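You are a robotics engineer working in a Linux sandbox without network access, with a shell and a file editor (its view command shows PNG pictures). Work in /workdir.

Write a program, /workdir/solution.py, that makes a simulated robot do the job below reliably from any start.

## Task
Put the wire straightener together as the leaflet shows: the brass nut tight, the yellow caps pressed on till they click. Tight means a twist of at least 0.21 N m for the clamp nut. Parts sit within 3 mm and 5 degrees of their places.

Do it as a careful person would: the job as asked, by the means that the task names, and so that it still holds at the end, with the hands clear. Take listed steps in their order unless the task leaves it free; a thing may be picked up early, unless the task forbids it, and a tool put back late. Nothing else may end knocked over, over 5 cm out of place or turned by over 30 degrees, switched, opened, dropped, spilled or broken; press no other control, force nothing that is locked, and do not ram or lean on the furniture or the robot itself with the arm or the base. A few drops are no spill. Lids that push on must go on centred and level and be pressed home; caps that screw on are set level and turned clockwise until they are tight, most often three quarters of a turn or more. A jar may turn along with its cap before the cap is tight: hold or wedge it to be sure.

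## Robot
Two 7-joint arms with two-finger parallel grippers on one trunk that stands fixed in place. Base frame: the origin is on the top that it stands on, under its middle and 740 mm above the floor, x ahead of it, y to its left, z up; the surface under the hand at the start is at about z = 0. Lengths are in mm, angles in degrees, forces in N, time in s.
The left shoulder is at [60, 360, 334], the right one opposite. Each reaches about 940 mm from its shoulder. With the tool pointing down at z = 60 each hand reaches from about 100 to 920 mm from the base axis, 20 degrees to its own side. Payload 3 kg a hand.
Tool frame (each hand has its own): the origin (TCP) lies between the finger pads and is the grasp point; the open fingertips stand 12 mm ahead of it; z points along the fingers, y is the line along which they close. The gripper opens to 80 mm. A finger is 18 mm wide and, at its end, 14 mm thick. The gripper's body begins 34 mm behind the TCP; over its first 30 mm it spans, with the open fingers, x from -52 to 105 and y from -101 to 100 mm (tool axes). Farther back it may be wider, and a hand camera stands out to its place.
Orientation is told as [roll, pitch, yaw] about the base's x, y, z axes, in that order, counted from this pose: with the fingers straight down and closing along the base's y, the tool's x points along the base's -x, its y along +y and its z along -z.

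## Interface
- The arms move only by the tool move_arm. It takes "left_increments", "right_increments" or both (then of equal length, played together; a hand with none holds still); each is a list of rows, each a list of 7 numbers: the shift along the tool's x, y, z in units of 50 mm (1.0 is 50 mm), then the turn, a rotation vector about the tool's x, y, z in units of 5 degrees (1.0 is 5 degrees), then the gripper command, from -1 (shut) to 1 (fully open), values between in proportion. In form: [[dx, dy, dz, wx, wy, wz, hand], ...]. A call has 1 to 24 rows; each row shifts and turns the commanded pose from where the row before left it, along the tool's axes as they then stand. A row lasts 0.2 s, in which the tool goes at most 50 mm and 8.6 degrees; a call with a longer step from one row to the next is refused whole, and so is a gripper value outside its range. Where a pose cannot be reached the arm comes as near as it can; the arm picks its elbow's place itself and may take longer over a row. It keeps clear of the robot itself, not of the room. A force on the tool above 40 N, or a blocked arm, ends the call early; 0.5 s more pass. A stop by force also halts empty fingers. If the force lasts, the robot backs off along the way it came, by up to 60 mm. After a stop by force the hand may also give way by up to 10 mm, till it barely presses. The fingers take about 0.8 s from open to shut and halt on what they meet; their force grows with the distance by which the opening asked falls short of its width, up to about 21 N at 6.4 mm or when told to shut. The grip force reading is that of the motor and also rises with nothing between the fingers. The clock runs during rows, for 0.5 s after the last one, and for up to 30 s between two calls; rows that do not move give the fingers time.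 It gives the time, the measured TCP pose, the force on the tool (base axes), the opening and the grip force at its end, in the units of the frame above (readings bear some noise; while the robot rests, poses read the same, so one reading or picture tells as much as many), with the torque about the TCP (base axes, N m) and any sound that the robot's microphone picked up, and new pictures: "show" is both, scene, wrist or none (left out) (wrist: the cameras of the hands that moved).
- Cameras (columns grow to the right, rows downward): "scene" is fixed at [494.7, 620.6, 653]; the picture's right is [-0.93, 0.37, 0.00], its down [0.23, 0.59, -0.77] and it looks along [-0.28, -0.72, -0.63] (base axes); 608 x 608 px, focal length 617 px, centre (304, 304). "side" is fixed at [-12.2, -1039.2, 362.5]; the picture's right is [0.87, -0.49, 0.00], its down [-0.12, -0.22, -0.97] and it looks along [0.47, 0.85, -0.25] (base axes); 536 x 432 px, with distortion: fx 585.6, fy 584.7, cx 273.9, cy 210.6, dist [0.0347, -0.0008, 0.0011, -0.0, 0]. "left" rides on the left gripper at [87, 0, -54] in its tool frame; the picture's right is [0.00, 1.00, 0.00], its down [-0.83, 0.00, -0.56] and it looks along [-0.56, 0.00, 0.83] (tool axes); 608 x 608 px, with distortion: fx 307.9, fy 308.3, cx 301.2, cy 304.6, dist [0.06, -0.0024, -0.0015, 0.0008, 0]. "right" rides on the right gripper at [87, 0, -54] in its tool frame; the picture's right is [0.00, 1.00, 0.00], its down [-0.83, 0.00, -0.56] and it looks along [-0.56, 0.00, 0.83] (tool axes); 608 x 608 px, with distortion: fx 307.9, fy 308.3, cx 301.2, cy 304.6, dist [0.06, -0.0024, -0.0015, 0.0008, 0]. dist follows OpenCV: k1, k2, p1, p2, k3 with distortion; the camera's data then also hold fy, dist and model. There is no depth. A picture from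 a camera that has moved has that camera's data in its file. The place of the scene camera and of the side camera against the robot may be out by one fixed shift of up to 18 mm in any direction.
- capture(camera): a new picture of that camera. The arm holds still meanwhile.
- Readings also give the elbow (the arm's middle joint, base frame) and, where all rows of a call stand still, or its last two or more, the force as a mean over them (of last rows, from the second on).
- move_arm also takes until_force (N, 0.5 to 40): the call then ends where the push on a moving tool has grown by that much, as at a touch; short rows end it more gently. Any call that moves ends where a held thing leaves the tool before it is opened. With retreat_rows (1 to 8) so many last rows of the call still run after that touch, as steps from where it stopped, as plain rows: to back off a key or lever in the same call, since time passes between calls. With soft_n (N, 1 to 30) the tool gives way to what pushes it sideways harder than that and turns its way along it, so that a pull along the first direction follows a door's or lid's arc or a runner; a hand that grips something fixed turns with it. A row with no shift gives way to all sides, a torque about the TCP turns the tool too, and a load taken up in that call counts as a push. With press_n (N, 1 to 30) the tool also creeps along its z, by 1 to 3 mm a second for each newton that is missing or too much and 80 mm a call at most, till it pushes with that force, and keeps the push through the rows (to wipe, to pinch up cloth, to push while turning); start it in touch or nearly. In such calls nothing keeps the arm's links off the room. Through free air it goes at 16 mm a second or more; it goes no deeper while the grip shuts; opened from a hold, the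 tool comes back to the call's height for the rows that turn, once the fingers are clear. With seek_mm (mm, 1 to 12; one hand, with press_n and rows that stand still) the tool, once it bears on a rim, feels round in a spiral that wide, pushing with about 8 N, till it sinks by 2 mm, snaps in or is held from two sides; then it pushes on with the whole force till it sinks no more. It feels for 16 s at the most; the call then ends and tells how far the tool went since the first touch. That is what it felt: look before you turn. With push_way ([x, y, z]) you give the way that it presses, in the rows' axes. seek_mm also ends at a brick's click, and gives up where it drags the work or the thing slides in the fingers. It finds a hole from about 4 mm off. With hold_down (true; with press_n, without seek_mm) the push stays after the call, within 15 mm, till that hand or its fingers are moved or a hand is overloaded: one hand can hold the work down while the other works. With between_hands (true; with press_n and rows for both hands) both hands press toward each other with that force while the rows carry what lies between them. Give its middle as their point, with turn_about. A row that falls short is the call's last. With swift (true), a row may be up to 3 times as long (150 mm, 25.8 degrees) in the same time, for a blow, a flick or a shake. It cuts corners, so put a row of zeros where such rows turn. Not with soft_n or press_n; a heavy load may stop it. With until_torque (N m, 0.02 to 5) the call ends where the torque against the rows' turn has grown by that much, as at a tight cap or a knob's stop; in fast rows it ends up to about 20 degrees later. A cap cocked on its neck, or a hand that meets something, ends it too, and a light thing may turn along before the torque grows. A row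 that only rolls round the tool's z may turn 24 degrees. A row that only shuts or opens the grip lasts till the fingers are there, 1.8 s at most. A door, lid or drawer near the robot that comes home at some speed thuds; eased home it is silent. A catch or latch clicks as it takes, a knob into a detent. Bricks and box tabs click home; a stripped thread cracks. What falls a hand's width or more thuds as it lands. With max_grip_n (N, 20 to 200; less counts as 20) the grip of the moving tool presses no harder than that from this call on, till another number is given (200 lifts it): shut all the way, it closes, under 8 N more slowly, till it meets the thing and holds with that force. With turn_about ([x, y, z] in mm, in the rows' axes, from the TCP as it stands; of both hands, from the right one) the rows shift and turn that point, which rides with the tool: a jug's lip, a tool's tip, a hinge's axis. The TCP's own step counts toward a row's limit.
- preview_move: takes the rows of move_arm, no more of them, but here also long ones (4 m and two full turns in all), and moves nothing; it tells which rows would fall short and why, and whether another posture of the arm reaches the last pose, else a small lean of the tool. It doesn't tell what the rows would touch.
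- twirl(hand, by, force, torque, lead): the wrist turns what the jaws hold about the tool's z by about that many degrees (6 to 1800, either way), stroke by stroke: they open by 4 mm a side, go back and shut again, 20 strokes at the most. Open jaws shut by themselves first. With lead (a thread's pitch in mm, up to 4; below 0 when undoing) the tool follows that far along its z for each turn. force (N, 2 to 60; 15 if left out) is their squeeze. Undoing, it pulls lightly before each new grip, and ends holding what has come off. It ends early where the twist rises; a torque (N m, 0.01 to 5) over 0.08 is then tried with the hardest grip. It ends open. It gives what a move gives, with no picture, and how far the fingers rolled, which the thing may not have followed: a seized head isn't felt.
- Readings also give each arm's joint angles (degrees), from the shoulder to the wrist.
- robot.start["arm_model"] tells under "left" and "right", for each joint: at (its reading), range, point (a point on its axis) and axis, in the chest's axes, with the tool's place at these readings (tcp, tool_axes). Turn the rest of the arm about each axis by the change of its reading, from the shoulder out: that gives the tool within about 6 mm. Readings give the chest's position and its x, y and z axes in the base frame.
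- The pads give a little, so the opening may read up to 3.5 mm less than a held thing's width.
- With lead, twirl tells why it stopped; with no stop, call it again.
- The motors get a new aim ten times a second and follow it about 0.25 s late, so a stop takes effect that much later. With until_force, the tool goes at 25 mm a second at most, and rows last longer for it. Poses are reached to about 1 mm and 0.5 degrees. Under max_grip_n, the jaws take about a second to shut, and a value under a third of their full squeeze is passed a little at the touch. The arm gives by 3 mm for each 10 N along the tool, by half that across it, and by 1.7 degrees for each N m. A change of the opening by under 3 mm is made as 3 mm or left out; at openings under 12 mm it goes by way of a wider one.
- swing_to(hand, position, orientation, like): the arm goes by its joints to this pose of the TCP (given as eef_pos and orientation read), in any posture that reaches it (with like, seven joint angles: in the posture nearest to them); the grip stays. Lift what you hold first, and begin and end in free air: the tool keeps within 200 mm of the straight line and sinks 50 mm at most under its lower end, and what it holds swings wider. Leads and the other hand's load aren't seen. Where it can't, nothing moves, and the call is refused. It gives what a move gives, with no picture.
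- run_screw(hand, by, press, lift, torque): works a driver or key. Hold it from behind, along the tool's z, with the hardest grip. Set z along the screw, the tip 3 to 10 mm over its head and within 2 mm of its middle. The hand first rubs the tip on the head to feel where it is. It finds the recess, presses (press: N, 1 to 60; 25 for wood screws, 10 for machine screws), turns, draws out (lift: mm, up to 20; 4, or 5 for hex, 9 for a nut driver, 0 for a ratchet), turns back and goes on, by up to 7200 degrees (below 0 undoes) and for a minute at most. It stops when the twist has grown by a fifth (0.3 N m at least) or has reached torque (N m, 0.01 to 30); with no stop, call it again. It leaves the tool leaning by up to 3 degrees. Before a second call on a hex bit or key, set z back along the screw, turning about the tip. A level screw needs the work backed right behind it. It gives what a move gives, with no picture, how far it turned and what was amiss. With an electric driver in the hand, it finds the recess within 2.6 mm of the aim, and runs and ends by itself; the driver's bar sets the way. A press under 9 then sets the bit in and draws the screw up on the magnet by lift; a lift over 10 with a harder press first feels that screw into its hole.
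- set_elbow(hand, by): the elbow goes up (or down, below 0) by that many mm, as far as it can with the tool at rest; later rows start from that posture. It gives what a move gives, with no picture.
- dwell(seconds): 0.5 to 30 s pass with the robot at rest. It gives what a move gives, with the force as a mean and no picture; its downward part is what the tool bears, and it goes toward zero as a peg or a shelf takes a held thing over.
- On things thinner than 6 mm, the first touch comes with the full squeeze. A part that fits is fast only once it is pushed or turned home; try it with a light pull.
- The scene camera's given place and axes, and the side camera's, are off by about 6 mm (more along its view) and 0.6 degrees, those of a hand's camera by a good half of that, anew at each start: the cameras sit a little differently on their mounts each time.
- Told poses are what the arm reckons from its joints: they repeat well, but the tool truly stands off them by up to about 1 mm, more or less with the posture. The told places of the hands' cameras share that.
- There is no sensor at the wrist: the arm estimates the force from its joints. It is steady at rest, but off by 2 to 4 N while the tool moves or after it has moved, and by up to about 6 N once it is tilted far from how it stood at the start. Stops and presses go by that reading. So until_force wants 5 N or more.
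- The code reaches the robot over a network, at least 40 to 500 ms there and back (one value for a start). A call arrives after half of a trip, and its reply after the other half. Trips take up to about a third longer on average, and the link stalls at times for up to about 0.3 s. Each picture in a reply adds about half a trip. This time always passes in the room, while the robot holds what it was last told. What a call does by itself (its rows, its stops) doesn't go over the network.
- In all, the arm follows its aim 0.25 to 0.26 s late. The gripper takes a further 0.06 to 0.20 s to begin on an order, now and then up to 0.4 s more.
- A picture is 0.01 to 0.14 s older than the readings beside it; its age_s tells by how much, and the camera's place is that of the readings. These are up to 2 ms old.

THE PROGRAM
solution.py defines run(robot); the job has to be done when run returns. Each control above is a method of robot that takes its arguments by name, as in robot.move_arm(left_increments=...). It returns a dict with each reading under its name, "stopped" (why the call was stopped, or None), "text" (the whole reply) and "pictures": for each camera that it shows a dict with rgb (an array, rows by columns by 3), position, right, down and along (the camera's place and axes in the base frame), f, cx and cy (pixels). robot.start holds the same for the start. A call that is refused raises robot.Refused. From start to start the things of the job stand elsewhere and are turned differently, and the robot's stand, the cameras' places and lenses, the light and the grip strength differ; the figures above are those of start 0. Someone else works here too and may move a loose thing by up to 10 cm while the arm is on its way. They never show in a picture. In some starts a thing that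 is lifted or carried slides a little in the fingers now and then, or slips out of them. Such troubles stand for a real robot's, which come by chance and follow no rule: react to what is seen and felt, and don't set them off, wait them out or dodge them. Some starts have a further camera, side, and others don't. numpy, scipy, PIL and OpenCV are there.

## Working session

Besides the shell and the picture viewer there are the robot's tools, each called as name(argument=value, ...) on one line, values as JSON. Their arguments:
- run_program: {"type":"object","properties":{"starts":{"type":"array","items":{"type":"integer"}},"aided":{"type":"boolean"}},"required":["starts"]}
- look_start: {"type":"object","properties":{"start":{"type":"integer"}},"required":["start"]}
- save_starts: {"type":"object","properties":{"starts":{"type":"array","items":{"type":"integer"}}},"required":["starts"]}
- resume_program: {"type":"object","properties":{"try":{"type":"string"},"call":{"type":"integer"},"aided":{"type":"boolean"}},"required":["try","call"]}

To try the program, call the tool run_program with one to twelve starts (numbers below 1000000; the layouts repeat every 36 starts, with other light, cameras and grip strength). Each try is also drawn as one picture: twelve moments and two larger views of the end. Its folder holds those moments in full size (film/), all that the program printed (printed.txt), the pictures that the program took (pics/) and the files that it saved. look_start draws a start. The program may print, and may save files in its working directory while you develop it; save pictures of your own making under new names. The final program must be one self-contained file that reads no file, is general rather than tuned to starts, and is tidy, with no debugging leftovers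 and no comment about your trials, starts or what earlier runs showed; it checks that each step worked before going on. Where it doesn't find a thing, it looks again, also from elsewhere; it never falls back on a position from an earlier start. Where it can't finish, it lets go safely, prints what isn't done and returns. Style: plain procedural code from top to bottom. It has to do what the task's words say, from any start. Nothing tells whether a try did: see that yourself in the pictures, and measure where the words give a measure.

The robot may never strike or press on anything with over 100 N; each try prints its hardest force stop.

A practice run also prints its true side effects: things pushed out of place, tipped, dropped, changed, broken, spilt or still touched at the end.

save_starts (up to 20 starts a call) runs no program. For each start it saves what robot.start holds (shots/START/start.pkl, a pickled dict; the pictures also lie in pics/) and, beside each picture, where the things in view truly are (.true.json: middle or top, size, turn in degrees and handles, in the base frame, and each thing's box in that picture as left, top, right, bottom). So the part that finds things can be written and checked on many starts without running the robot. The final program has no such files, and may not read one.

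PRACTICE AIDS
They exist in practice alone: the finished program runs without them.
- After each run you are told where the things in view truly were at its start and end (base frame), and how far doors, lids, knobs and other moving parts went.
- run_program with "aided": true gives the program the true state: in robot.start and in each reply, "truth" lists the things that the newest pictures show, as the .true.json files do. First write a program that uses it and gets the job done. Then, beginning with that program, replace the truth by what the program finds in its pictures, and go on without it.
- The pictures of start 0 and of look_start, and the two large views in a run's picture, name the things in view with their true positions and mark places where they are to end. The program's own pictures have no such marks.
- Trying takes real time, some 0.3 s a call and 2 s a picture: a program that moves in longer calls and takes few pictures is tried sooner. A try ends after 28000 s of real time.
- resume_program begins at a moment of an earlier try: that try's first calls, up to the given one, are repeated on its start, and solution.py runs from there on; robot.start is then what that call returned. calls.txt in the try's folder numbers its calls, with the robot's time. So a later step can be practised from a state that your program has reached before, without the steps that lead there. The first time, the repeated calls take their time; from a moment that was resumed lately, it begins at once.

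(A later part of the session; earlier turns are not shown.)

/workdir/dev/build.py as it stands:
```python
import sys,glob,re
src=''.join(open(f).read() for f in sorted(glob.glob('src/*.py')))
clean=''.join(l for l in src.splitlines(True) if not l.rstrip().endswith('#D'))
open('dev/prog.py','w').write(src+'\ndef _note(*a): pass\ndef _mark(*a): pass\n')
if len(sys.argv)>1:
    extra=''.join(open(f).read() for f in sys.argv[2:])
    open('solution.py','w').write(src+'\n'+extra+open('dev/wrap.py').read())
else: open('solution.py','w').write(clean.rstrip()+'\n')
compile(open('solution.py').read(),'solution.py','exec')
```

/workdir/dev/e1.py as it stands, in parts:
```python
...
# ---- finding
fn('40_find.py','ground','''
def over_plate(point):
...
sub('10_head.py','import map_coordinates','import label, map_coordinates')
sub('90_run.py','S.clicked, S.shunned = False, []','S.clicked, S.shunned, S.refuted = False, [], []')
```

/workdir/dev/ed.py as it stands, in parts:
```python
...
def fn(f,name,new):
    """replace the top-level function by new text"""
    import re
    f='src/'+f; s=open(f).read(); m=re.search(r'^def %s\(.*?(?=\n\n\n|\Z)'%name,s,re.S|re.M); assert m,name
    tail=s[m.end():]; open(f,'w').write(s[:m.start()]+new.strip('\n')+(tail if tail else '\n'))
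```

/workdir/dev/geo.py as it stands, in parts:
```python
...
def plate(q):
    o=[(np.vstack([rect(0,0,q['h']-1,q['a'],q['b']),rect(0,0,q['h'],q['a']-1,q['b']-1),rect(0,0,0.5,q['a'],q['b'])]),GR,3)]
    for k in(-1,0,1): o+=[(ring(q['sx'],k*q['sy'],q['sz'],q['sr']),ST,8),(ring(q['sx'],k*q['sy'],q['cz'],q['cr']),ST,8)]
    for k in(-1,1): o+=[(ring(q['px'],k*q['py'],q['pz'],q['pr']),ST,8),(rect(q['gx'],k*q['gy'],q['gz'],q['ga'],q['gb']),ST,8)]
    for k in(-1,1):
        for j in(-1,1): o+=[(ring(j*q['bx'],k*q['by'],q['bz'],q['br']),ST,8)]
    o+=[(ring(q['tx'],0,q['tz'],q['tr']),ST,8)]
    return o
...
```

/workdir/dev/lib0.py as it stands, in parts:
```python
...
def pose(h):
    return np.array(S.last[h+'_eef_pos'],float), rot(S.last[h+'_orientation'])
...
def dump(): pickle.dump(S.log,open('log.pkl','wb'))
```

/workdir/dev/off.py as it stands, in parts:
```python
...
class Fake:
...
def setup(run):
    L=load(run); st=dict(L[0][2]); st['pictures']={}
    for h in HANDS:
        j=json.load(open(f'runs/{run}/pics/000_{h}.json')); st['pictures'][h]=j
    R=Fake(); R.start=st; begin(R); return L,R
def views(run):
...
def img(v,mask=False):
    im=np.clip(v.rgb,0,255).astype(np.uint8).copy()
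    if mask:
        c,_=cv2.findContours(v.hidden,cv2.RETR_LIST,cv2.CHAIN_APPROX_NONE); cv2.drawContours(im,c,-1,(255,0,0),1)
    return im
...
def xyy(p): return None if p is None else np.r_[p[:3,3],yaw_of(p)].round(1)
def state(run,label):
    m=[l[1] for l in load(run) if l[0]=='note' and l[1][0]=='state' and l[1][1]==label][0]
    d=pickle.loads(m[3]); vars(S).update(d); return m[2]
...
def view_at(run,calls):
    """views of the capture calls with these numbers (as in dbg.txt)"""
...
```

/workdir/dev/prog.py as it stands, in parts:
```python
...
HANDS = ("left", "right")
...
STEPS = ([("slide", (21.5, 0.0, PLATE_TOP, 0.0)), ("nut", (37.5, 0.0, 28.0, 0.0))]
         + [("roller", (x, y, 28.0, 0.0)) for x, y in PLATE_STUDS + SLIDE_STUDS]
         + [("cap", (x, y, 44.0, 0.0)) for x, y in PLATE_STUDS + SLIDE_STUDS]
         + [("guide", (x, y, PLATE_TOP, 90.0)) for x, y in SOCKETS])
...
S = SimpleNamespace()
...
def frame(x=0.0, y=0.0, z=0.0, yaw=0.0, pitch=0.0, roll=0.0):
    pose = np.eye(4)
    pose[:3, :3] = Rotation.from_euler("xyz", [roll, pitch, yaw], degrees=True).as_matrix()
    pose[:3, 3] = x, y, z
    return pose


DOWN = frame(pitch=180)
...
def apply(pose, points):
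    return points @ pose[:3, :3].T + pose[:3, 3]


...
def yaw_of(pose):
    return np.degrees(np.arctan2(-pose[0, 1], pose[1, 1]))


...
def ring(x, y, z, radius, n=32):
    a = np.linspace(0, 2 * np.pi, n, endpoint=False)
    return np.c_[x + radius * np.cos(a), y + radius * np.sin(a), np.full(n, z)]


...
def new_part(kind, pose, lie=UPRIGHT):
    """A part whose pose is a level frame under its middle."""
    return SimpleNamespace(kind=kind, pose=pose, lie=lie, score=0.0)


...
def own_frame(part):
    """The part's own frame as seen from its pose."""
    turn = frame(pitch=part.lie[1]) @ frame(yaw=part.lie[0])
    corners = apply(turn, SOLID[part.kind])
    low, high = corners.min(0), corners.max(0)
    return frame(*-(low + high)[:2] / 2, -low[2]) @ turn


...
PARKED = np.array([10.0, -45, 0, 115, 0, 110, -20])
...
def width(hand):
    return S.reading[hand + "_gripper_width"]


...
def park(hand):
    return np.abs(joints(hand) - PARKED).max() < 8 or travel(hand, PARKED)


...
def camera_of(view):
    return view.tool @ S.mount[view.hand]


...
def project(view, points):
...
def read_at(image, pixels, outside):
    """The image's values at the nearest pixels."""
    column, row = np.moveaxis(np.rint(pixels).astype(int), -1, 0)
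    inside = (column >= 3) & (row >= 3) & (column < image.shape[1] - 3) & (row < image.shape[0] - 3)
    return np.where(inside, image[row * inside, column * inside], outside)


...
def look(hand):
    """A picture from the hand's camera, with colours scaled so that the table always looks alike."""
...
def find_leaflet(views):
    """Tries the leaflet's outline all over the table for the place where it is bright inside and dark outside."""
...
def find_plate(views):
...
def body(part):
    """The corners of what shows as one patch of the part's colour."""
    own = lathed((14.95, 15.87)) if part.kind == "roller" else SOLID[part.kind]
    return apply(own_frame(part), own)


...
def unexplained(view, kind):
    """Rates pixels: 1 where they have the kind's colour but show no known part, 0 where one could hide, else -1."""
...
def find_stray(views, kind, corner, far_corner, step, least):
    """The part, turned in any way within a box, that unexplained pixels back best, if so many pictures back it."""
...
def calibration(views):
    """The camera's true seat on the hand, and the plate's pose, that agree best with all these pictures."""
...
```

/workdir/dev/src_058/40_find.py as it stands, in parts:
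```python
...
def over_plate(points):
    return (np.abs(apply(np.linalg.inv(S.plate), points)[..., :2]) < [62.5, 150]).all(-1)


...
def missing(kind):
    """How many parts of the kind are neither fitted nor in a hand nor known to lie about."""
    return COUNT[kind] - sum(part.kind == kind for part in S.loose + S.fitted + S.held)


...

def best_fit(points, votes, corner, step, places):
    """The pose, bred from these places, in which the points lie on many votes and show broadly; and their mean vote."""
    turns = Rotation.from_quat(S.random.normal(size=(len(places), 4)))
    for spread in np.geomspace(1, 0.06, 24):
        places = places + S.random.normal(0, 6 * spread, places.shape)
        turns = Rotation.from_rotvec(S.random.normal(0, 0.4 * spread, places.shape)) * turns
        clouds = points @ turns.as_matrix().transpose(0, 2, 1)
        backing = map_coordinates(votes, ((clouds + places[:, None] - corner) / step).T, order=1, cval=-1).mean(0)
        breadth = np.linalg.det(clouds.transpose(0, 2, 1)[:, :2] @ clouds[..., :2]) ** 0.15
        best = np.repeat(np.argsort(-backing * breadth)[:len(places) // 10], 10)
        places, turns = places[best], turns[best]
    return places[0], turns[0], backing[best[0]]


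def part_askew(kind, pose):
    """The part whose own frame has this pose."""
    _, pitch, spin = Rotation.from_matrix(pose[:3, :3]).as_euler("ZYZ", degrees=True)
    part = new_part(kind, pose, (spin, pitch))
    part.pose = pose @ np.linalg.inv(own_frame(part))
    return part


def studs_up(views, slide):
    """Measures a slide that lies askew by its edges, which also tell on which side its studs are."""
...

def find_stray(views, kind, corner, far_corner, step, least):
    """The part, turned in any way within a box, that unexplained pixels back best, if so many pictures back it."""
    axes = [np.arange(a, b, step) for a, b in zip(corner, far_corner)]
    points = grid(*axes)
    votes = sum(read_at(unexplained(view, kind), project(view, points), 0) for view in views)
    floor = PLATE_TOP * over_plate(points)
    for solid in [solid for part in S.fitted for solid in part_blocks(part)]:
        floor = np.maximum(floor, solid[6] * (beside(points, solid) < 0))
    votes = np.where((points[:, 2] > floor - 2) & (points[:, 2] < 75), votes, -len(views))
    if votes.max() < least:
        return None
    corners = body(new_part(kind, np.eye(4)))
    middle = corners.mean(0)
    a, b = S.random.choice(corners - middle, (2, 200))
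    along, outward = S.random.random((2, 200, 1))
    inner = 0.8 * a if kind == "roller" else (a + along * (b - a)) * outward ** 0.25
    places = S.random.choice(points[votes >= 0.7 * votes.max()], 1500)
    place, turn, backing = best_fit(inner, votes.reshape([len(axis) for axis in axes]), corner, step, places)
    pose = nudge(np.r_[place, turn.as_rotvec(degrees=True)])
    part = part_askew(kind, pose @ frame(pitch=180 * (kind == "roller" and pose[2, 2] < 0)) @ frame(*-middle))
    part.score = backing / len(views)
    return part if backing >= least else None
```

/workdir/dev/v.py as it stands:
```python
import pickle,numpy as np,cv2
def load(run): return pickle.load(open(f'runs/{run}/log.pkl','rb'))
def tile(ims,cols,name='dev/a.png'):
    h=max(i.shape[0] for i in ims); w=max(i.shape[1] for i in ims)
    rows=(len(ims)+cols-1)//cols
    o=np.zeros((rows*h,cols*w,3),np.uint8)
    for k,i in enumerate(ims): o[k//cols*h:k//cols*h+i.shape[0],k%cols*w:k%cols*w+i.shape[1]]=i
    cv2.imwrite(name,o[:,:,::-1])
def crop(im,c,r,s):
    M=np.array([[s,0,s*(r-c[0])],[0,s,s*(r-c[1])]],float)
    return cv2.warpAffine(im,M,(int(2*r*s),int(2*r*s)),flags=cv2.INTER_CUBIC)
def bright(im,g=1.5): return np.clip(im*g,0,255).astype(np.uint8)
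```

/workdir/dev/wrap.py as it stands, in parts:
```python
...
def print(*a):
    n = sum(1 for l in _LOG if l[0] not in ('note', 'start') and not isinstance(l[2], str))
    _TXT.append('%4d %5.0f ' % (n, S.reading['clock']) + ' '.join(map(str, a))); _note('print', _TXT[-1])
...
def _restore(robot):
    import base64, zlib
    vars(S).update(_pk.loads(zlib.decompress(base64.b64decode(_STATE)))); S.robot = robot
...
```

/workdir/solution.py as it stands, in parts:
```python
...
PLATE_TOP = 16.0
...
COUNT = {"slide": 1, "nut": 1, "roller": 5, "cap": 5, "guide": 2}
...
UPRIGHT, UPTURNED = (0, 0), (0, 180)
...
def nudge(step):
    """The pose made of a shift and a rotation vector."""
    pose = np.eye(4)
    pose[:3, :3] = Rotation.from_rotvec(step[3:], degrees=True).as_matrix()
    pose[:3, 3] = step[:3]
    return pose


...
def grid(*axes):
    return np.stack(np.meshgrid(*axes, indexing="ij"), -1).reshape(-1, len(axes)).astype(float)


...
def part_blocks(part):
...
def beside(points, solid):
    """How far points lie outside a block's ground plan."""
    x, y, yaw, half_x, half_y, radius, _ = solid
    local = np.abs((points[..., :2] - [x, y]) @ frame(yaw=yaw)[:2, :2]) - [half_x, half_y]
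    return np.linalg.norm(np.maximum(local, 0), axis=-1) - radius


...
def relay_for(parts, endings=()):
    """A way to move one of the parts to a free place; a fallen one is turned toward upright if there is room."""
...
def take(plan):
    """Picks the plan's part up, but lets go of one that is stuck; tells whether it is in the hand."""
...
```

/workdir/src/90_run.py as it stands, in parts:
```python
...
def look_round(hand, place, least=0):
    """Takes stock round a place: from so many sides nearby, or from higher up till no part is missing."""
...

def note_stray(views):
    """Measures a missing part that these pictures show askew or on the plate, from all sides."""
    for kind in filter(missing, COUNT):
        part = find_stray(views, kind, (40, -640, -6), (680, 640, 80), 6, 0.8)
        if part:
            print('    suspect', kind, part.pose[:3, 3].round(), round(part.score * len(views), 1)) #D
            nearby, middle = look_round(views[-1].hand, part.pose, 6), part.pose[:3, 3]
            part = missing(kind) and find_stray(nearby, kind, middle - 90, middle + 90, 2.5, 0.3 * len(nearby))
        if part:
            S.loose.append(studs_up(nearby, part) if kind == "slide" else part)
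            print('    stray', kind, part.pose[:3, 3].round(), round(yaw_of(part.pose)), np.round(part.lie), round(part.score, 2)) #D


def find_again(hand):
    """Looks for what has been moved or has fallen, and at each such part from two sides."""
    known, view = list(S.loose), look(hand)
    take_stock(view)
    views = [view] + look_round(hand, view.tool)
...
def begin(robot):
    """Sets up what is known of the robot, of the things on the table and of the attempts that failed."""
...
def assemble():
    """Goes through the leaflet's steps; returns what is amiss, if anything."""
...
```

```bash
cd /workdir && export OMP_NUM_THREADS=1 && cat dev/x6.py dev/x7.py | head -90; cat dev/t44.py | head -40; cat > dev/pics94.py <<'EOF'
from off import *
from PIL import Image
def pic_views(run):
    d='runs/'+run
    L,R=setup('057_start80')
    caps=[int(l.split()[0]) for l in open(d+'/calls.txt') if l.split()[-1]=='capture']
    fs=[f for f in sorted(glob.glob(d+'/pics/*.json')) if not f.split('/')[-1].startswith('000')]
    out={}
    for c,f in zip(caps,fs):
        j=json.load(open(f)); h=f[:-5].split('_')[-1]
        cam=np.eye(4); cam[:3,:3]=Rotation.from_matrix(np.array([j[k] for k in("right","down","along")]).T).as_matrix(); cam[:3,3]=j['position']
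        tool=cam@np.linalg.inv(S.mount[h])
        S.reading=dict(S.reading); S.reading[h+'_eef_pos']=tool[:3,3]; S.reading[h+'_orientation']=Rotation.from_matrix((tool@DOWN)[:3,:3]).as_euler('xyz',degrees=True)
        for k in HANDS: S.reading[k+'_joint angles']=PARKED; S.reading[k+'_gripper_width']=80 if c<90 else 47
        j['rgb']=np.array(Image.open(f[:-5]+'.png').convert('RGB'))
        R.capture=lambda camera,j=j:{'pictures':{camera:j}}
        out[c]=look(h)
    return out
if __name__=='__main__':
    V=pic_views('058_start94')
    vs=list(V.values())
    for c,v in list(V.items())[:24]: print(c,v.hand,v.tool[:3,3].round())
    S.leaflet=find_leaflet(vs[:2]); S.plate=find_plate(vs[:2]); print(xyy(S.leaflet),xyy(S.plate))
    for h in HANDS[::-1]: print(calibration([v for c,v in V.items() if c<95 and v.hand==h and v.tool[2,3]<260][:6]))
    print(xyy(S.plate))
    pickle.dump(({c:v for c,v in V.items() if c>325},{k:getattr(S,k) for k in('mount','plate','leaflet','tint')}),open('/tmp/v94.pkl','wb'))
EOF
python3 dev/pics94.py
```

```text
_lower=lower_onto
_R=[]; _DONE=[]
def lower_onto(part, seat):
    if not _R: _R.append(np.random.default_rng(int(abs(S.plate[0,3]*1000))))
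    r=_R[0]; hand=part.hand; n=len(S.fitted); k=_DONE.count(n); _DONE.append(n)
    if not (k<2 and n==0 or k==0 and (part.kind=='guide' or r.random()<0.2)):
        return _lower(part, seat)
    view=look(hand); in_hand(view,part)
    cover(view, view.hidden, apply(view.tool @ np.linalg.inv(part.grip), solid_of(part)), 4)
    goal=plate_in(view) @ seat @ part.grip; up=ENTRY[part.kind]+3+r.uniform(0,14)
    off=r.normal(0,(2,12)[k] if n==0 else 1.5,2)
    if k: up=55
    move(hand,frame(*off)@raised(goal,up),12)
    print('  DROP',part.kind,round(up),off.round())
    set_jaws(hand,min(80,part.width+6)); move(hand,raised(tool_pose(hand),25)); set_jaws(hand,0)
    return False
_lower=lower_onto
_DONE=[]
def lower_onto(part, seat):
    r=S.random; hand=part.hand; n=len(S.fitted); k=_DONE.count(n); _DONE.append(n)
    if k>=2: return _lower(part, seat)
    view=look(hand); in_hand(view,part)
    cover(view, view.hidden, apply(view.tool @ np.linalg.inv(part.grip), solid_of(part)), 4)
    goal=plate_in(view) @ seat @ part.grip; up=ENTRY[part.kind]+3+r.uniform(0,14)
    off=r.normal(0,1.2,2)
    move(hand,frame(*off)@raised(goal,up),12)
    print('  DROP',part.kind,round(up),off.round())
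    set_jaws(hand,min(80,part.width+6)); move(hand,raised(tool_pose(hand),25)); set_jaws(hand,0)
    return False
def run(robot):
    _restore(robot); print(assemble())
    for hand in HANDS: park(hand)
from off import *
import re
def go(run,parent=None):
    txt=open(f'runs/{run}/dbg.txt').read().splitlines()
    L,R=setup(parent or run)
    if parent: state(parent,'step12')
    L=load(run); n=0; V={}; st={}
    cur=None
    for name,kw,r in L[1:]:
        if name=='note':
            if kw[0]=='state': cur=kw[3]
            continue
        if isinstance(r,str): continue
        n+=1
        if name=='capture': V[n]=(kw,r,S.reading,cur)
        elif 'left_eef_pos' in r: S.reading=r
    k=0
    for i,l in enumerate(txt):
        if 'suspect guide' in l and k<2:
            k+=1; c=int(l.split()[0]); c2=int(txt[i+1].split()[0])
            def vs(cs):
                out=[]
                for j in cs:
                    kw,r,rd,cur=V[j]
                    if cur: vars(S).update({a:b for a,b in pickle.loads(cur).items() if a!='reading'})
                    S.reading=rd; R.capture=lambda camera,r=r:{'pictures':{camera:unpng(r['pictures'][camera])}}
                    out.append(look(kw['camera']))
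                return out
            A=vs([j for j in V if j<=c][-7:]); B=vs([j for j in V if c<j<=c2])
            p=find_stray(A,'guide',(40,-640,-6),(680,640,80),6,0.8)
            m=np.array([float(x) for x in re.findall(r'-?\d+\.',l.split('[')[1].split(']')[0])])
            q=find_stray(B,'guide',m-90,m+90,2.5,0)
            print(run,c,'was',l[11:].strip(),'|',txt[i+2][11:].strip()[:60],'\n     now',p and (p.pose[:3,3].round(),round(p.score*len(A),1)),q and (q.pose[:3,3].round(),round(q.score,2)))
for r in ('046_start78','051_start76','051_start72','052_start57','052_start74','052_start77'): go(r)
go('053_start57','046_start57')
7 left [340. 200. 520.]
12 right [ 339. -199.  520.]
18 right [324.  63. 155.]
21 right [286.  -0. 176.]
25 right [275. -17. 176.]
28 right [314.  48. 163.]
32 right [296.  57. 165.]
35 right [258.  -8. 176.]
39 right [ 430. -129.  350.]
42 right [ 430. -449.  350.]
49 left [325. -65. 156.]
52 left [287.  -1. 176.]
56 left [276.  14. 176.]
59 left [315. -51. 163.]
63 left [297. -60. 164.]
66 left [259.   6. 176.]
70 left [430. 129. 350.]
73 left [431. 450. 350.]
78 left [ 398. -261.  106.]
80 left [ 398. -261.  105.]
82 left [ 322. -297.  150.]
87 left [ 302. -304.  150.]
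90 left [ 313. -294.  106.]
92 left [ 313. -294.   57.]
[485.1 -26.4   0.   -2.5] [271.   -2.5   1.9   0.3]
   mount right [1.9 0.7 3.4 0.  0.2 0.1] rms 0.25
True
   mount left [-1.2  2.5  2.   0.1 -0.   0.1] rms 0.22
True
[272.3   0.2  -0.9   0.3]
```

```bash
cd /workdir && export OMP_NUM_THREADS=1 && cat > dev/t50.py <<'EOF'
from off import *
L,R=setup('057_start80')
V,st=pickle.load(open('/tmp/v94.pkl','rb')); vars(S).update(st)
def fitted(n): S.fitted=[new_part(k,S.plate@frame(*s)) for k,s in STEPS[:n]]
if __name__=='__main__':
    fitted(6); S.loose=[]
    A=[V[c] for c in V if 511<=c<=597]; B=[V[c] for c in V if c>=602]
    for i in range(3):
        p=find_stray(A,'roller',(40,-640,-6),(680,640,80),6,0.8); m=p.pose[:3,3]
        q=find_stray(B,'roller',m-90,m+90,2.5,-9)
        print(m.round(),p.score*len(A),'|',(q.pose@own_frame(q)@frame(z=8))[:3,3].round(),np.round(q.lie),round(yaw_of(q.pose)),q.score)
    ims=[]
    for v in B:
        u=unexplained(v,'roller'); im=img(v); im[u>0]=(255,0,255); im[u==0]//=2
        for z in project(v,apply(q.pose,body(q))): cv2.circle(im,(int(z[0]),int(z[1])),1,(0,255,0),-1)
        c=project(v,np.array([318,-27,48.])).astype(int); x,y=np.clip(c-100,0,408)
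        ims.append(cv2.resize(im[y:y+200,x:x+200],None,fx=2,fy=2))
    cv2.imwrite('/tmp/a.png',np.vstack([np.hstack(ims[:3]),np.hstack(ims[3:])])[...,::-1])
EOF
python3 dev/t50.py
```

```text
[304. -30.  12.] 1.5688948895942048 | [295. -24.  35.] [-105.   75.] 57 0.1646704846036251
[305. -30.  10.] 1.4888776557305574 | [295. -26.  37.] [61. 69.] 51 0.1548092911648006
[304. -30.  10.] 1.5353923243661205 | [295. -25.  37.] [-51.  74.] 57 0.15548939309488172
```

View /tmp/a.png

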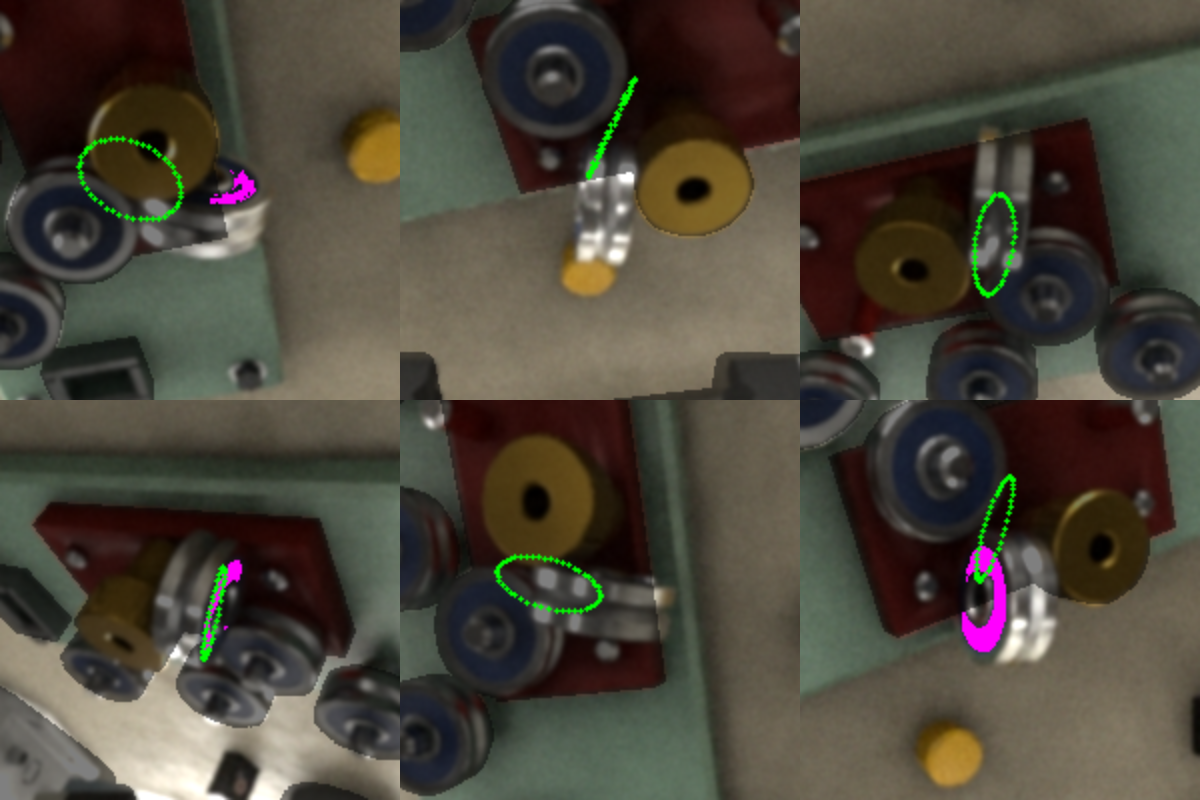

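```bash
cd /workdir && export OMP_NUM_THREADS=1 && cat > dev/t51.py <<'EOF'
from t50 import *
def breed(merit, places):
    turns = Rotation.from_quat(S.random.normal(size=(len(places), 4)))
    for spread in np.geomspace(1, 0.06, 24):
        places = places + S.random.normal(0, 6 * spread, places.shape)
        turns = Rotation.from_rotvec(S.random.normal(0, 0.4 * spread, places.shape)) * turns
        m=merit(places, turns.as_matrix())
        best = np.repeat(np.argsort(-m)[:len(places) // 10], 10)
        places, turns = places[best], turns[best]
    return places[0], turns[0], m[best[0]]
def by_faces(views, places):
    images = [unexplained(view, "roller") for view in views]
    face = np.vstack([ring(0, 0, 0, r, 12) for r in (10, 14.5)])
    def merit(places, turns):
        total = 0
        for view, image in zip(views, images):
            toward = camera_of(view)[:3, 3] - places
            facing = (turns[..., 2] * toward).sum(1) / np.linalg.norm(toward, axis=1)
            centres = places + 7 * np.sign(facing)[:, None] * turns[..., 2]
            total += np.abs(facing) * read_at(image, project(view, centres[:, None] + face @ turns.transpose(0, 2, 1)), 0).mean(1)
        return total
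    return breed(merit,places)
if __name__=='__main__':
  for n,B in ((6,[V[c] for c in V if c>=602]),(6,[V[c] for c in V if 572<=c<=597]),(5,[V[c] for c in V if 326<=c<=355]),(5,[V[c] for c in V if 372<=c<=397])):
    fitted(n); S.loose=[]
    for i in range(3):
        t=time.time()
        m=np.array([304,-30,40.]) if B[0].tool[1,3]<300 else np.array([520,620,40])
        p,r,s=by_faces(B,m+S.random.normal(0,1,(1500,3))*[15,15,12]); print(len(B),p.round(1),r.apply([0,0,1]).round(2),round(s,2),round(time.time()-t,1))
    p=find_stray(B,'roller',(40,-640,-6),(680,640,80),6,0.0); print('coarse',p and (p.pose[:3,3].round(),p.score*len(B)))
EOF
python3 dev/t51.py; python3 - <<'EOF'
import sys; sys.path.insert(0,'dev')
import pickle
d=pickle.load(open('dev/strays.pkl','rb')); print(type(d),len(d)); 
for e in (d.items() if isinstance(d,dict) else d): print(str(e)[:160].replace('\n',' '))
EOF
grep -l "stray roller" runs/*/dbg.txt | head -30; grep -h "suspect roller\|stray roller" runs/0[3-5]*/dbg.txt | head -40
```

```text
6 [307.1  -9.3  23.5] [-0.28  0.29 -0.92] 0.39 0.3
6 [304.1  -6.2  22.8] [-0.27  0.53 -0.8 ] 0.37 0.3
6 [304.2  -6.1  22.6] [-0.28  0.55 -0.79] 0.37 0.3
coarse (array([299., -27.,  13.]), np.float64(0.5606180987172017))
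6 [299.5 -24.3  21.8] [-0.43  0.43 -0.79] 0.43 0.3
6 [295.6 -18.3  14.4] [ 0.35 -0.56  0.75] 0.43 0.3
6 [295.1 -19.8  16.2] [-0.4   0.46 -0.79] 0.44 0.3
coarse (array([301., -28.,  12.]), np.float64(0.623306377308717))
7 [273.4  -2.   -5.6] [-0.41  0.49 -0.77] 0.33 0.3
7 [267.1  -0.1 -14.3] [-0.71  0.25 -0.66] 0.35 0.3
7 [272.9  -1.4  -8.1] [-0.41  0.47 -0.78] 0.33 0.3
coarse (array([400.,  22.,  -4.]), np.float64(3.8787365211572697))
6 [454.5 592.  -25.5] [-0.87  0.27  0.42] -0.95 0.3
6 [447.1 678.6  29.5] [-0.5   0.49  0.71] -0.07 0.3
6 [481.2 665.6 -27.4] [ 0.88 -0.27 -0.4 ] -0.81 0.3
coarse (array([  65., -575.,    9.]), np.float64(0.9131014378639781))
<class 'list'> 15
('033_start37', namespace(kind='slide', pose=array([[ 9.99841507e-01, -1.78034135e-02,  0.00000000e+00,          4.06518305e+02],        [ 1.78034135e-02,  9.99
('033_start38', namespace(kind='roller', pose=array([[  0.57241407,   0.81996472,   0.        , 354.16174564],        [ -0.81996472,   0.57241407,   0.        ,
('033_start38', namespace(kind='guide', pose=array([[  0.77227565,  -0.63528759,   0.        , 266.41253986],        [  0.63528759,   0.77227565,   0.        , 
('033_start39', namespace(kind='cap', pose=array([[ -0.78782083,   0.61590448,   0.        , 278.24780085],        [ -0.61590448,  -0.78782083,   0.        , 16
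('033_start40', namespace(kind='roller', pose=array([[  0.85331041,   0.52140324,   0.        , 380.74824737],        [ -0.52140324,   0.85331041,   0.        ,
('033_start41', namespace(kind='roller', pose=array([[-9.99967072e-01, -8.11508265e-03,  0.00000000e+00,          4.89132489e+02],        [ 8.11508265e-03, -9.9
('033_start41', namespace(kind='cap', pose=array([[-9.72258886e-01,  2.33907373e-01,  0.00000000e+00,          3.53296392e+02],        [-2.33907373e-01, -9.7225
('033_start42', namespace(kind='slide', pose=array([[  0.95202712,  -0.30601365,   0.        , 284.15599114],        [  0.30601365,   0.95202712,   0.        , 
('033_start43', namespace(kind='cap', pose=array([[  0.89759367,  -0.44082378,   0.        , 288.0948559 ],        [  0.44082378,   0.89759367,   0.        ,  1
('033_start44', namespace(kind='roller', pose=array([[-9.87688333e-01, -1.56434513e-01,  0.00000000e+00,          2.90320722e+02],        [ 1.56434513e-01, -9.8
('033_start48', namespace(kind='cap', pose=array([[ 2.99553290e-02, -9.99551238e-01,  0.00000000e+00,          2.72482132e+02],        [ 9.99551238e-01,  2.9955
('033_start49', namespace(kind='cap', pose=array([[ 9.97463479e-01,  7.11801055e-02,  0.00000000e+00,          3.06832590e+02],        [-7.11801055e-02,  9.9746
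('033_start50', namespace(kind='slide', pose=array([[ 7.19001922e-01,  6.95008084e-01,  0.00000000e+00,          2.47321728e+02],        [-6.95008084e-01,  7.19
('033_start50', namespace(kind='roller', pose=array([[ -0.86127891,  -0.50813251,   0.        , 438.67463194],        [  0.50813251,  -0.86127891,   0.        ,
('033_start50', namespace(kind='guide', pose=array([[ 2.87120909e-01,  9.57894349e-01,  0.00000000e+00,          4.40228652e+02],        [-9.57894349e-01,  2.87
runs/032_start24/dbg.txt
runs/033_start38/dbg.txt
runs/033_start40/dbg.txt
runs/033_start44/dbg.txt
runs/034_start53/dbg.txt
runs/035_start53/dbg.txt
runs/035_start70/dbg.txt
runs/046_start53/dbg.txt
runs/051_start72/dbg.txt
runs/051_start77/dbg.txt
runs/052_start72/dbg.txt
runs/052_start77/dbg.txt
  55   890     suspect roller [399. 118.  18.] 38
  80   935     stray roller [400. 119.  19.] [27.5 25.  45. ] 722
 283   543     suspect roller [353.  15.  40.] 59
 306   572     stray roller [355.  15.  40.] [30. 30. 65.] 1658
 326   714     suspect roller [381. -42.  28.] 55
 345   744     stray roller [381. -43.  29.] [30.  27.5 45. ] 933
 285   634     suspect roller [488.  74.  17.] 28
 201   455     suspect roller [289. -18.  28.] 52
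 226   491     stray roller [291. -18.  29.] [27.5 27.5 47.5] 983
 272   579     suspect roller [292. -18.  31.] 41
 295   614     stray roller [291. -17.  29.] [27.5 30.  45. ] 984
 361   733     suspect roller [290. -18.  30.] 45
 391   777     stray roller [291. -18.  29.] [30.  27.5 45. ] 991
 457   893     suspect roller [290. -18.  32.] 36
 487   937     stray roller [291. -17.  29.] [27.5 27.5 45. ] 989
 554  1051     suspect roller [290. -18.  32.] 36
 584  1095     stray roller [291. -18.  29.] [30.  27.5 45. ] 964
 649  1210     suspect roller [290. -18.  32.] 36
 679  1255     stray roller [291. -18.  29.] [27.5 27.5 45. ] 981
 169   296     suspect roller [439. 208.  19.] 44
 339   611     suspect roller [578. 284.  20.] 15
 224   576     suspect roller [527. 411.  -3.] 4.6
 254   630     stray roller [526. 411.  -1.] 165 [-141.    1.] 0.98
 390   886     suspect roller [440.   1.  -4.] 3.4
 420   938     stray roller [441.  -0.  -2.] -63 [-108.   -6.] 0.96
 474  1046     suspect roller [425. -51.  -4.] 3.3
 505  1100     stray roller [425. -50.  -2.] -20 [-86.  -6.] 0.93
 574  1240     suspect roller [440.   2.  -5.] 3.0
 604  1294     stray roller [440.  -1.  -0.] -6 [-104.   -3.] 0.96
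 667  1430     suspect roller [441.   1.   3.] 3.2
 698  1486     stray roller [440.  -1.  -1.] 83 [-66.   3.] 0.94
 254   592     suspect roller [526. 411.   2.] 4.5
 285   644     stray roller [526. 411.  -1.] 42 [-139.   -1.] 0.97
 232   521     suspect roller [167. 104.  -3.] 6.0
 262   561     stray roller [166. 105.  -0.] 80 [-130.    1.] 0.64
 259   574     suspect roller [527. 411.   2.] 4.3
 290   625     stray roller [526. 411.  -0.] -176 [21.  1.] 0.98
 287   555     suspect roller [ 288. -101.   43.] 4.7
 317   596     stray roller [ 289. -101.   41.] -162 [-126.   20.] 0.86
 323   558     suspect roller [416.  56.   2.] 3.9
```

```bash
cd /workdir && export OMP_NUM_THREADS=1 && cat > dev/t52.py <<'EOF'
from t51 import *
def by_faces(views, places, pw=0.5):
    images = [cv2.GaussianBlur(np.float32(unexplained(view, "roller") > 0), (0, 0), 1) for view in views]
    face = np.vstack([ring(0, 0, 0, r, 12) for r in (10.5, 14, 6, 19)])
    weights = np.repeat([1, 1, -1, -1], 12) / 24
    def merit(places, turns):
        total = 0
        for view, image in zip(views, images):
            toward = camera_of(view)[:3, 3] - places
            facing = (turns[..., 2] * toward).sum(1) / np.linalg.norm(toward, axis=1)
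            centres = places + 7 * np.sign(facing)[:, None] * turns[..., 2]
            total += np.abs(facing)**pw * (read_at(image, project(view, centres[:, None] + face @ turns.transpose(0, 2, 1)), 0) @ weights)
        return total
    return breed(merit,places)
if __name__=='__main__':
  for n,B in ((6,[V[c] for c in V if c>=602]),(6,[V[c] for c in V if 572<=c<=597]),(5,[V[c] for c in V if 326<=c<=355]),(5,[V[c] for c in V if 372<=c<=397])):
    fitted(n); S.loose=[]
    for pw in (0.5,0.5,0.5,0,0,0):
        t=time.time()
        m=np.array([304,-30,40.]) if B[0].tool[1,3]<300 else np.array([520,620,40])
        p,r,s=by_faces(B,m+S.random.normal(0,1,(4000,3))*[15,15,12],pw); print(len(B),pw,p.round(1),r.apply([0,0,1]).round(2),round(s,2),round(time.time()-t,1))
EOF
python3 dev/t52.py
```

```text
6 0.5 [317.6 -26.8  47.4] [ 0.32  0.95 -0.02] 0.95 1.8
6 0.5 [317.5 -26.4  47.5] [0.31 0.95 0.01] 0.95 1.9
6 0.5 [317.4 -26.4  47.3] [-0.33 -0.94 -0.  ] 0.95 1.9
6 0 [317.8 -26.4  47.6] [0.35 0.94 0.02] 1.52 1.9
6 0 [317.8 -26.4  47.5] [0.35 0.94 0.02] 1.52 1.8
6 0 [318.  -26.6  47.8] [-0.34 -0.94 -0.03] 1.5 1.8
6 0.5 [317.8 -26.6  47. ] [ 0.32  0.95 -0.03] 0.71 1.9
6 0.5 [316.9 -26.4  47.2] [ 0.3   0.95 -0.02] 0.71 1.8
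6 0.5 [317.7 -26.7  47.4] [-0.33 -0.94  0.01] 0.71 1.9
6 0 [317.7 -26.4  48.3] [0.32 0.95 0.03] 1.23 1.9
6 0 [318.  -26.3  47.7] [0.34 0.94 0.03] 1.23 1.8
6 0 [318.2 -26.6  48.5] [-0.34 -0.94 -0.04] 1.23 1.8
7 0.5 [268.7  -2.1  -8.2] [-0.67 -0.06 -0.74] 0.36 2.2
7 0.5 [271.   -5.3  -3.3] [-0.66 -0.11 -0.74] 0.36 2.0
7 0.5 [271.8  -6.4  -1.7] [0.65 0.15 0.75] 0.36 2.1
7 0 [287.7  -4.4  15.2] [ 0.47  0.88 -0.07] 0.53 2.1
7 0 [281.7   2.7   2.2] [-0.42 -0.9   0.11] 0.52 2.1
7 0 [279.7 -14.7  12.5] [-0.68 -0.51 -0.52] 0.51 2.1
6 0.5 [531.2 669.  -24.5] [0.   0.35 0.94] 0.54 1.9
6 0.5 [536.8 669.3  16.7] [0.3  0.7  0.65] 0.44 2.0
6 0.5 [526.  691.2   9. ] [0.06 0.07 1.  ] 0.48 2.0
6 0 [536.1 685.3  18.1] [-0.34  0.88 -0.33] 0.59 1.9
6 0 [554.7 677.6  -1.1] [-0.2  -0.81 -0.55] 0.7 2.0
6 0 [547.1 678.6  34.2] [ 0.8   0.51 -0.32] 0.61 2.0
```

```bash
cd /workdir && export OMP_NUM_THREADS=1 && cat > /tmp/e.py <<'EOF'
import sys; sys.path.insert(0,'dev')
from ed import *
fn('40_find.py','best_fit','''def breed(merit, places):
    """The pose of the highest merit that is bred from these places, each turned at random; and that merit."""
    turns = Rotation.from_quat(S.random.normal(size=(len(places), 4)))
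    for spread in np.geomspace(1, 0.06, 24):
        places = places + S.random.normal(0, 6 * spread, places.shape)
        turns = Rotation.from_rotvec(S.random.normal(0, 0.4 * spread, places.shape)) * turns
        merits = merit(places, turns.as_matrix())
        best = np.repeat(np.argsort(-merits)[:len(places) // 10], 10)
        places, turns = places[best], turns[best]
    return nudge(np.r_[places[0], turns[0].as_rotvec(degrees=True)]), merits.max()
''')
fn('40_find.py','find_stray','''def find_stray(views, kind, corner, far_corner, step, least):
    """The part, turned in any way within a box, that unexplained pixels back best, if so many pictures back it."""
    axes = [np.arange(a, b, step) for a, b in zip(corner, far_corner)]
    points = grid(*axes)
    votes = sum(read_at(unexplained(view, kind), project(view, points), 0) for view in views)
    floor = PLATE_TOP * over_plate(points)
    for solid in [solid for part in S.fitted for solid in part_blocks(part)]:
        floor = np.maximum(floor, solid[6] * (beside(points, solid) < 0))
    votes = np.where((points[:, 2] > floor - 2) & (points[:, 2] < 75), votes, -len(views))
    if votes.max() < least:
        return None
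    corners = body(new_part(kind, np.eye(4)))
    middle = corners.mean(0)
    a, b = S.random.choice(corners - middle, (2, 200))
    along, outward = S.random.random((2, 200, 1))
    inner = 0.8 * a if kind == "roller" else (a + along * (b - a)) * outward ** 0.25
    field = votes.reshape([len(axis) for axis in axes])

    def backing(clouds):
        return map_coordinates(field, ((clouds - corner) / step).T, order=1, cval=-1).mean(0)

    def merit(places, turns):
        clouds = inner @ turns.transpose(0, 2, 1)
        breadth = np.linalg.det(clouds.transpose(0, 2, 1)[:, :2] @ clouds[..., :2]) ** 0.15
        return backing(clouds + places[:, None]) * breadth

    pose = breed(merit, S.random.choice(points[votes >= 0.7 * votes.max()], 1500))[0]
    print('    backing', kind, round(backing(apply(pose, inner)), 2), len(views)) #D
    return part_askew(kind, pose @ frame(*-middle)) if backing(apply(pose, inner)) >= least else None


def find_roller(views, near):
    """The roller near a point, found by the blue ring on whichever face it turns to each picture, if one is there."""
    images = [cv2.GaussianBlur(np.float32(unexplained(view, "roller") > 0), (0, 0), 1) for view in views]
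    circles = np.vstack([ring(0, 0, 0, radius, 12) for radius in (6, 10.5, 14, 19)])
    weights = np.repeat([-1, 1, 1, -1], 12) / 24

    def merit(places, turns):
        total, axes = np.zeros(len(places)), turns[..., 2]
        for view, image in zip(views, images):
            side = np.sign((axes * (camera_of(view)[:3, 3] - places)).sum(1, keepdims=True))
            points = (places + 7 * side * axes)[:, None] + circles @ turns.transpose(0, 2, 1)
            total += read_at(image, project(view, points), 0) @ weights
        return total

    pose, faces = breed(merit, S.random.normal([near[0], near[1], 32], 16, (5000, 3)))
    print('    faces', round(faces, 2), len(views)) #D
    return part_askew("roller", pose @ frame(pitch=180 * (pose[2, 2] < 0)) @ frame(z=-8)) if faces > 0.9 else None
''')
fn('90_run.py','note_stray','''def note_stray(views):
    """Measures a missing part that these pictures show askew or on the plate, from all sides."""
    for kind in filter(missing, COUNT):
        suspect = find_stray(views, kind, (40, -640, -6), (680, 640, 80), 6, 0.8)
        if suspect: print('    suspect', kind, suspect.pose[:3, 3].round()) #D
        nearby = suspect and look_round(views[-1].hand, suspect.pose, 6)
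        if not nearby or not missing(kind):
            continue
        middle = suspect.pose[:3, 3]
        if kind == "roller":
            part = find_roller(nearby, middle)
        else:
            part = find_stray(nearby, kind, middle - 90, middle + 90, 2.5, 0.3 * len(nearby))
        if part:
            S.loose.append(studs_up(nearby, part) if kind == "slide" else part)
            print('    stray', kind, part.pose[:3, 3].round(), round(yaw_of(part.pose)), np.round(part.lie)) #D
''')
EOF
python3 /tmp/e.py && python3 dev/build.py && cp dev/solution_058.py solution.py && cat > dev/t53.py <<'EOF'
from t50 import *
import re
fitted(6); S.loose=[]
A=[V[c] for c in V if 511<=c<=597]; B=[V[c] for c in V if c>=602]
for i in range(3):
    p=find_stray(A,'roller',(40,-640,-6),(680,640,80),6,0.8); print(p.pose[:3,3].round())
    q=find_roller(B,p.pose[:3,3]); print(xyy(q.pose),np.round(q.lie))
S.reading=dict(S.reading)
for h in HANDS: S.reading[h+'_joint angles']=PARKED
for n in (5,6):
    fitted(n); S.loose=[q]; t=time.time(); pl=relay_for([q])
    print(n,pl and (pl.hand,pl.cost,xyy(pl.take.line[0]),pl.take.line[0][:3,2].round(2),pl.grip.width,pl.take.opening),time.time()-t)
# earlier strays
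for run in ['034_start53','035_start53','035_start70','046_start53','051_start72','051_start77','052_start72','052_start77']:
    if not glob.glob(f'runs/{run}/log.pkl'): print(run,'no log'); continue
    txt=open(f'runs/{run}/dbg.txt').read().splitlines(); k=0
    for i,l in enumerate(txt):
        if 'suspect roller' in l and k<2:
            k+=1; c=int(l.split()[0]); c2=int(txt[i+1].split()[0])
            n=0; cs=[]
            for name,kw,r in load(run)[1:]:
                if name=='note' or isinstance(r,str): continue
                n+=1
                if name=='capture' and c<n<=c2: cs.append(n)
            B=view_at(run,cs); use(B[-1])
            m=np.array([float(x) for x in re.findall(r'-?\d+\.',l.split('[')[1].split(']')[0])])
            S.loose=[p for p in S.loose if p.kind!='roller' or np.hypot(*(p.pose[:2,3]-m[:2]))>25]
            for p in S.loose+S.fitted:
                if not isinstance(getattr(p,'lie',0),tuple): p.lie=UPRIGHT
            q=find_roller(B,m); print(run,c,'was',txt[i+2][11:].strip()[:70],'| now',q and (xyy(q.pose),np.round(q.lie)))
EOF
python3 dev/t53.py
```

```text
    backing roller 1.57 22
[304. -30.  12.]
    faces 1.51 6
[317.9 -26.1  26.9  67.9] [-152.   88.]
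    backing roller 1.55 22
[304. -30.  12.]
    faces 1.51 6
[317.9 -26.7  27.8  70.8] [-116.   89.]
    backing roller 1.52 22
[305. -30.  11.]
    faces 1.51 6
[318.1 -26.4  27.3  69.7] [ 3. 88.]
5 ('left', np.float64(324.06173447070415), array([318.1, -26.4,  50.6, -50.3]), array([ 0., -0., -1.]), 33.8889484736157, 57.8889484736157) 2.1833717823028564
6 ('left', np.float64(365.9206955261726), array([318.1, -26.4,  59.6, -50.3]), array([ 0., -0., -1.]), 33.8889484736157, 57.8889484736157) 2.029667377471924
034_start53 no log
    faces 5.59 6
035_start53 254 was stray roller [526. 411.  -1.] 42 [-139.   -1.] 0.97 | now (array([526.2, 410.8,   0.3, -92.5]), array([-7.,  1.]))
    faces 4.74 6
035_start70 232 was stray roller [166. 105.  -0.] 80 [-130.    1.] 0.64 | now (array([166. , 104.7,  -2.1, 162. ]), array([-40.,   6.]))
    faces 5.55 6
046_start53 259 was stray roller [526. 411.  -0.] -176 [21.  1.] 0.98 | now (array([526.5, 411.3,  -0.4, -69.6]), array([-121.,    3.]))
    faces 5.41 6
051_start72 287 was stray roller [ 289. -101.   41.] -162 [-126.   20.] 0.86 | now (array([ 288.6, -100.7,   41.7, -152.5]), array([-114.,   19.]))
    faces 5.27 6
051_start77 323 was stray roller [416.  56.  -1.] -1 [142.  -5.] 0.92 | now (array([ 415.8,   55.6,   -0.4, -149.2]), array([140.,   1.]))
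    faces 5.79 6
052_start72 1075 was stray roller [359. -24.  15.] -70 [-40.   0.] 0.99 | now (array([ 359.9,  -23.7,   14.9, -128.8]), array([-118.,    2.]))
    faces 5.84 6
052_start72 1183 was stray roller [336. -27.  15.] 87 [-56.  19.] 0.98 | now (array([336.5, -27.8,  15.1,  88.9]), array([172.,  21.]))
    faces 5.22 6
052_start77 558 was stray roller [416.  56.  -2.] -136 [121.   7.] 0.9 | now (array([ 416.1,   56.2,   -1.8, -114.8]), array([28.,  4.]))
```

save_starts(starts=[94])

```text
shots/94: start.pkl, pics/000_scene.true.json, pics/000_right.true.json, pics/000_left.true.json, pics/000_side.true.json
```

```bash
cd /workdir && cat dev/x1.py; sed -n 500,512p runs/058_start94/calls.txt
```

```text
def run(robot):
    _restore(robot); _fix()
    S.fitted=S.fitted[:-1]
    kind,seat=STEPS[8]; seat=frame(*seat); hand='right'
    h,place=height_seen(hand,'cap',seat,0)
    push_home(hand,'cap',place,40)
    h,place=height_seen(hand,'cap',seat,0)
    push_home(hand,'cap',place,15)
    park(hand)
500 852.4 s move_arm
501 852.5 s capture
502 853.6 s move_arm
503 855.9 s move_arm
504 857.8 s move_arm
505 859.5 s move_arm
506 860.8 s move_arm
507 861.0 s capture
508 862.7 s swing_to
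509 864.2 s swing_to
510 865.7 s swing_to
511 865.9 s capture
512 868.0 s swing_to
```

```bash
cd /workdir && export OMP_NUM_THREADS=1 && cat > dev/mk94.py <<'EOF'
from off import *
import base64,zlib,sys
R=Fake(); R.start=pickle.load(open('shots/94/start.pkl','rb')); begin(R)
V,st=pickle.load(open('/tmp/v94.pkl','rb')); vars(S).update(st)
S.fitted=[new_part(k,S.plate@frame(*s)) for k,s in STEPS[:6]]
S.loose=[new_part('guide',frame(424,80,0,79)),new_part('guide',frame(59,74,0,-72))]+[new_part('cap',frame(*p)) for p in [(183,-249),(380,-44),(310,-363),(393,-208),(390,-353)]]
for p in S.loose: p.score=0.8
d={k:v for k,v in vars(S).items() if k not in('robot','reading')}
open('/tmp/state.py','w').write('_STATE=%r\n'%base64.b64encode(zlib.compress(pickle.dumps(d))))
EOF
python3 dev/mk94.py && cat > dev/x8.py <<'EOF'
def run(robot):
    _restore(robot); S.reading=robot.dwell(seconds=0.5); S.opening={h:round(width(h)) for h in HANDS}
    print(assemble())
    for hand in HANDS: park(hand)
EOF
python3 dev/build.py dbg /tmp/state.py dev/x8.py
```

```text
(no output)
```

resume_program(try="058_start94", call=507)

```text
start 94: the program ran to its end; ended at 1919 s after 731 calls; force stops 1, the hardest at 40 N; side effects: none; picture: runs/060_start94/film.png
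truly, at the start (base frame, mm): roller slide middle [393.0, -278.0, 19.0], turned -172.0 degrees; grooved roller middle [207.0, 336.0, 8.0], turned -38.0 degrees; grooved roller middle [313.0, 232.0, 8.0], turned -1.0 degrees; grooved roller middle [393.0, 252.0, 8.0], turned 170.0 degrees; grooved roller middle [369.0, 82.0, 8.0], turned -173.0 degrees; grooved roller middle [250.0, 430.0, 8.0], turned 9.0 degrees; wire guide middle [424.0, 80.0, 17.0], turned 79.0 degrees; wire guide middle [59.0, 74.0, 17.0], turned -72.0 degrees; clamp nut middle [259.0, -209.0, 18.0], turned 130.0 degrees; stud cap middle [183.0, -249.0, 8.0], turned -128.0 degrees; stud cap middle [380.0, -44.0, 8.0], turned -131.0 degrees; stud cap middle [310.0, -363.0, 8.0], turned -60.0 degrees; stud cap middle [393.0, -208.0, 8.0], turned 32.0 degrees; stud cap middle [390.0, -353.0, 8.0], turned 153.0 degrees; leaflet middle [580.0, -36.0, 133.0], turned -93.0 degrees; leaflet middle [871.0, 0.0, 133.0], turned 90.0 degrees
truly, at the end (base frame, mm): roller slide middle [294.0, 0.0, 35.0], turned -90.0 degrees; grooved roller middle [277.0, -32.0, 36.0], turned -65.0 degrees; grooved roller middle [241.0, 0.0, 36.0], turned -46.0 degrees; grooved roller middle [241.0, -64.0, 36.0], turned 35.0 degrees; grooved roller middle [277.0, 32.0, 36.0], turned -89.0 degrees; grooved roller middle [241.0, 64.0, 36.0], turned -110.0 degrees; wire guide middle [259.0, -118.0, 33.0], turned 91.0 degrees; wire guide middle [259.0, 118.0, 33.0], turned -90.0 degrees; clamp nut middle [310.0, 0.0, 46.0], turned 118.0 degrees; stud cap middle [277.0, 32.0, 52.0], turned -83.0 degrees; stud cap middle [241.0, 64.0, 52.0], turned -86.0 degrees; stud cap middle [241.0, -64.0, 52.0], turned -45.0 degrees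; stud cap middle [277.0, -32.0, 52.0], turned -12.0 degrees; stud cap middle [241.0, 0.0, 52.0], turned 154.0 degrees
 727  1913 None real 865 s, cpu 58 s
```

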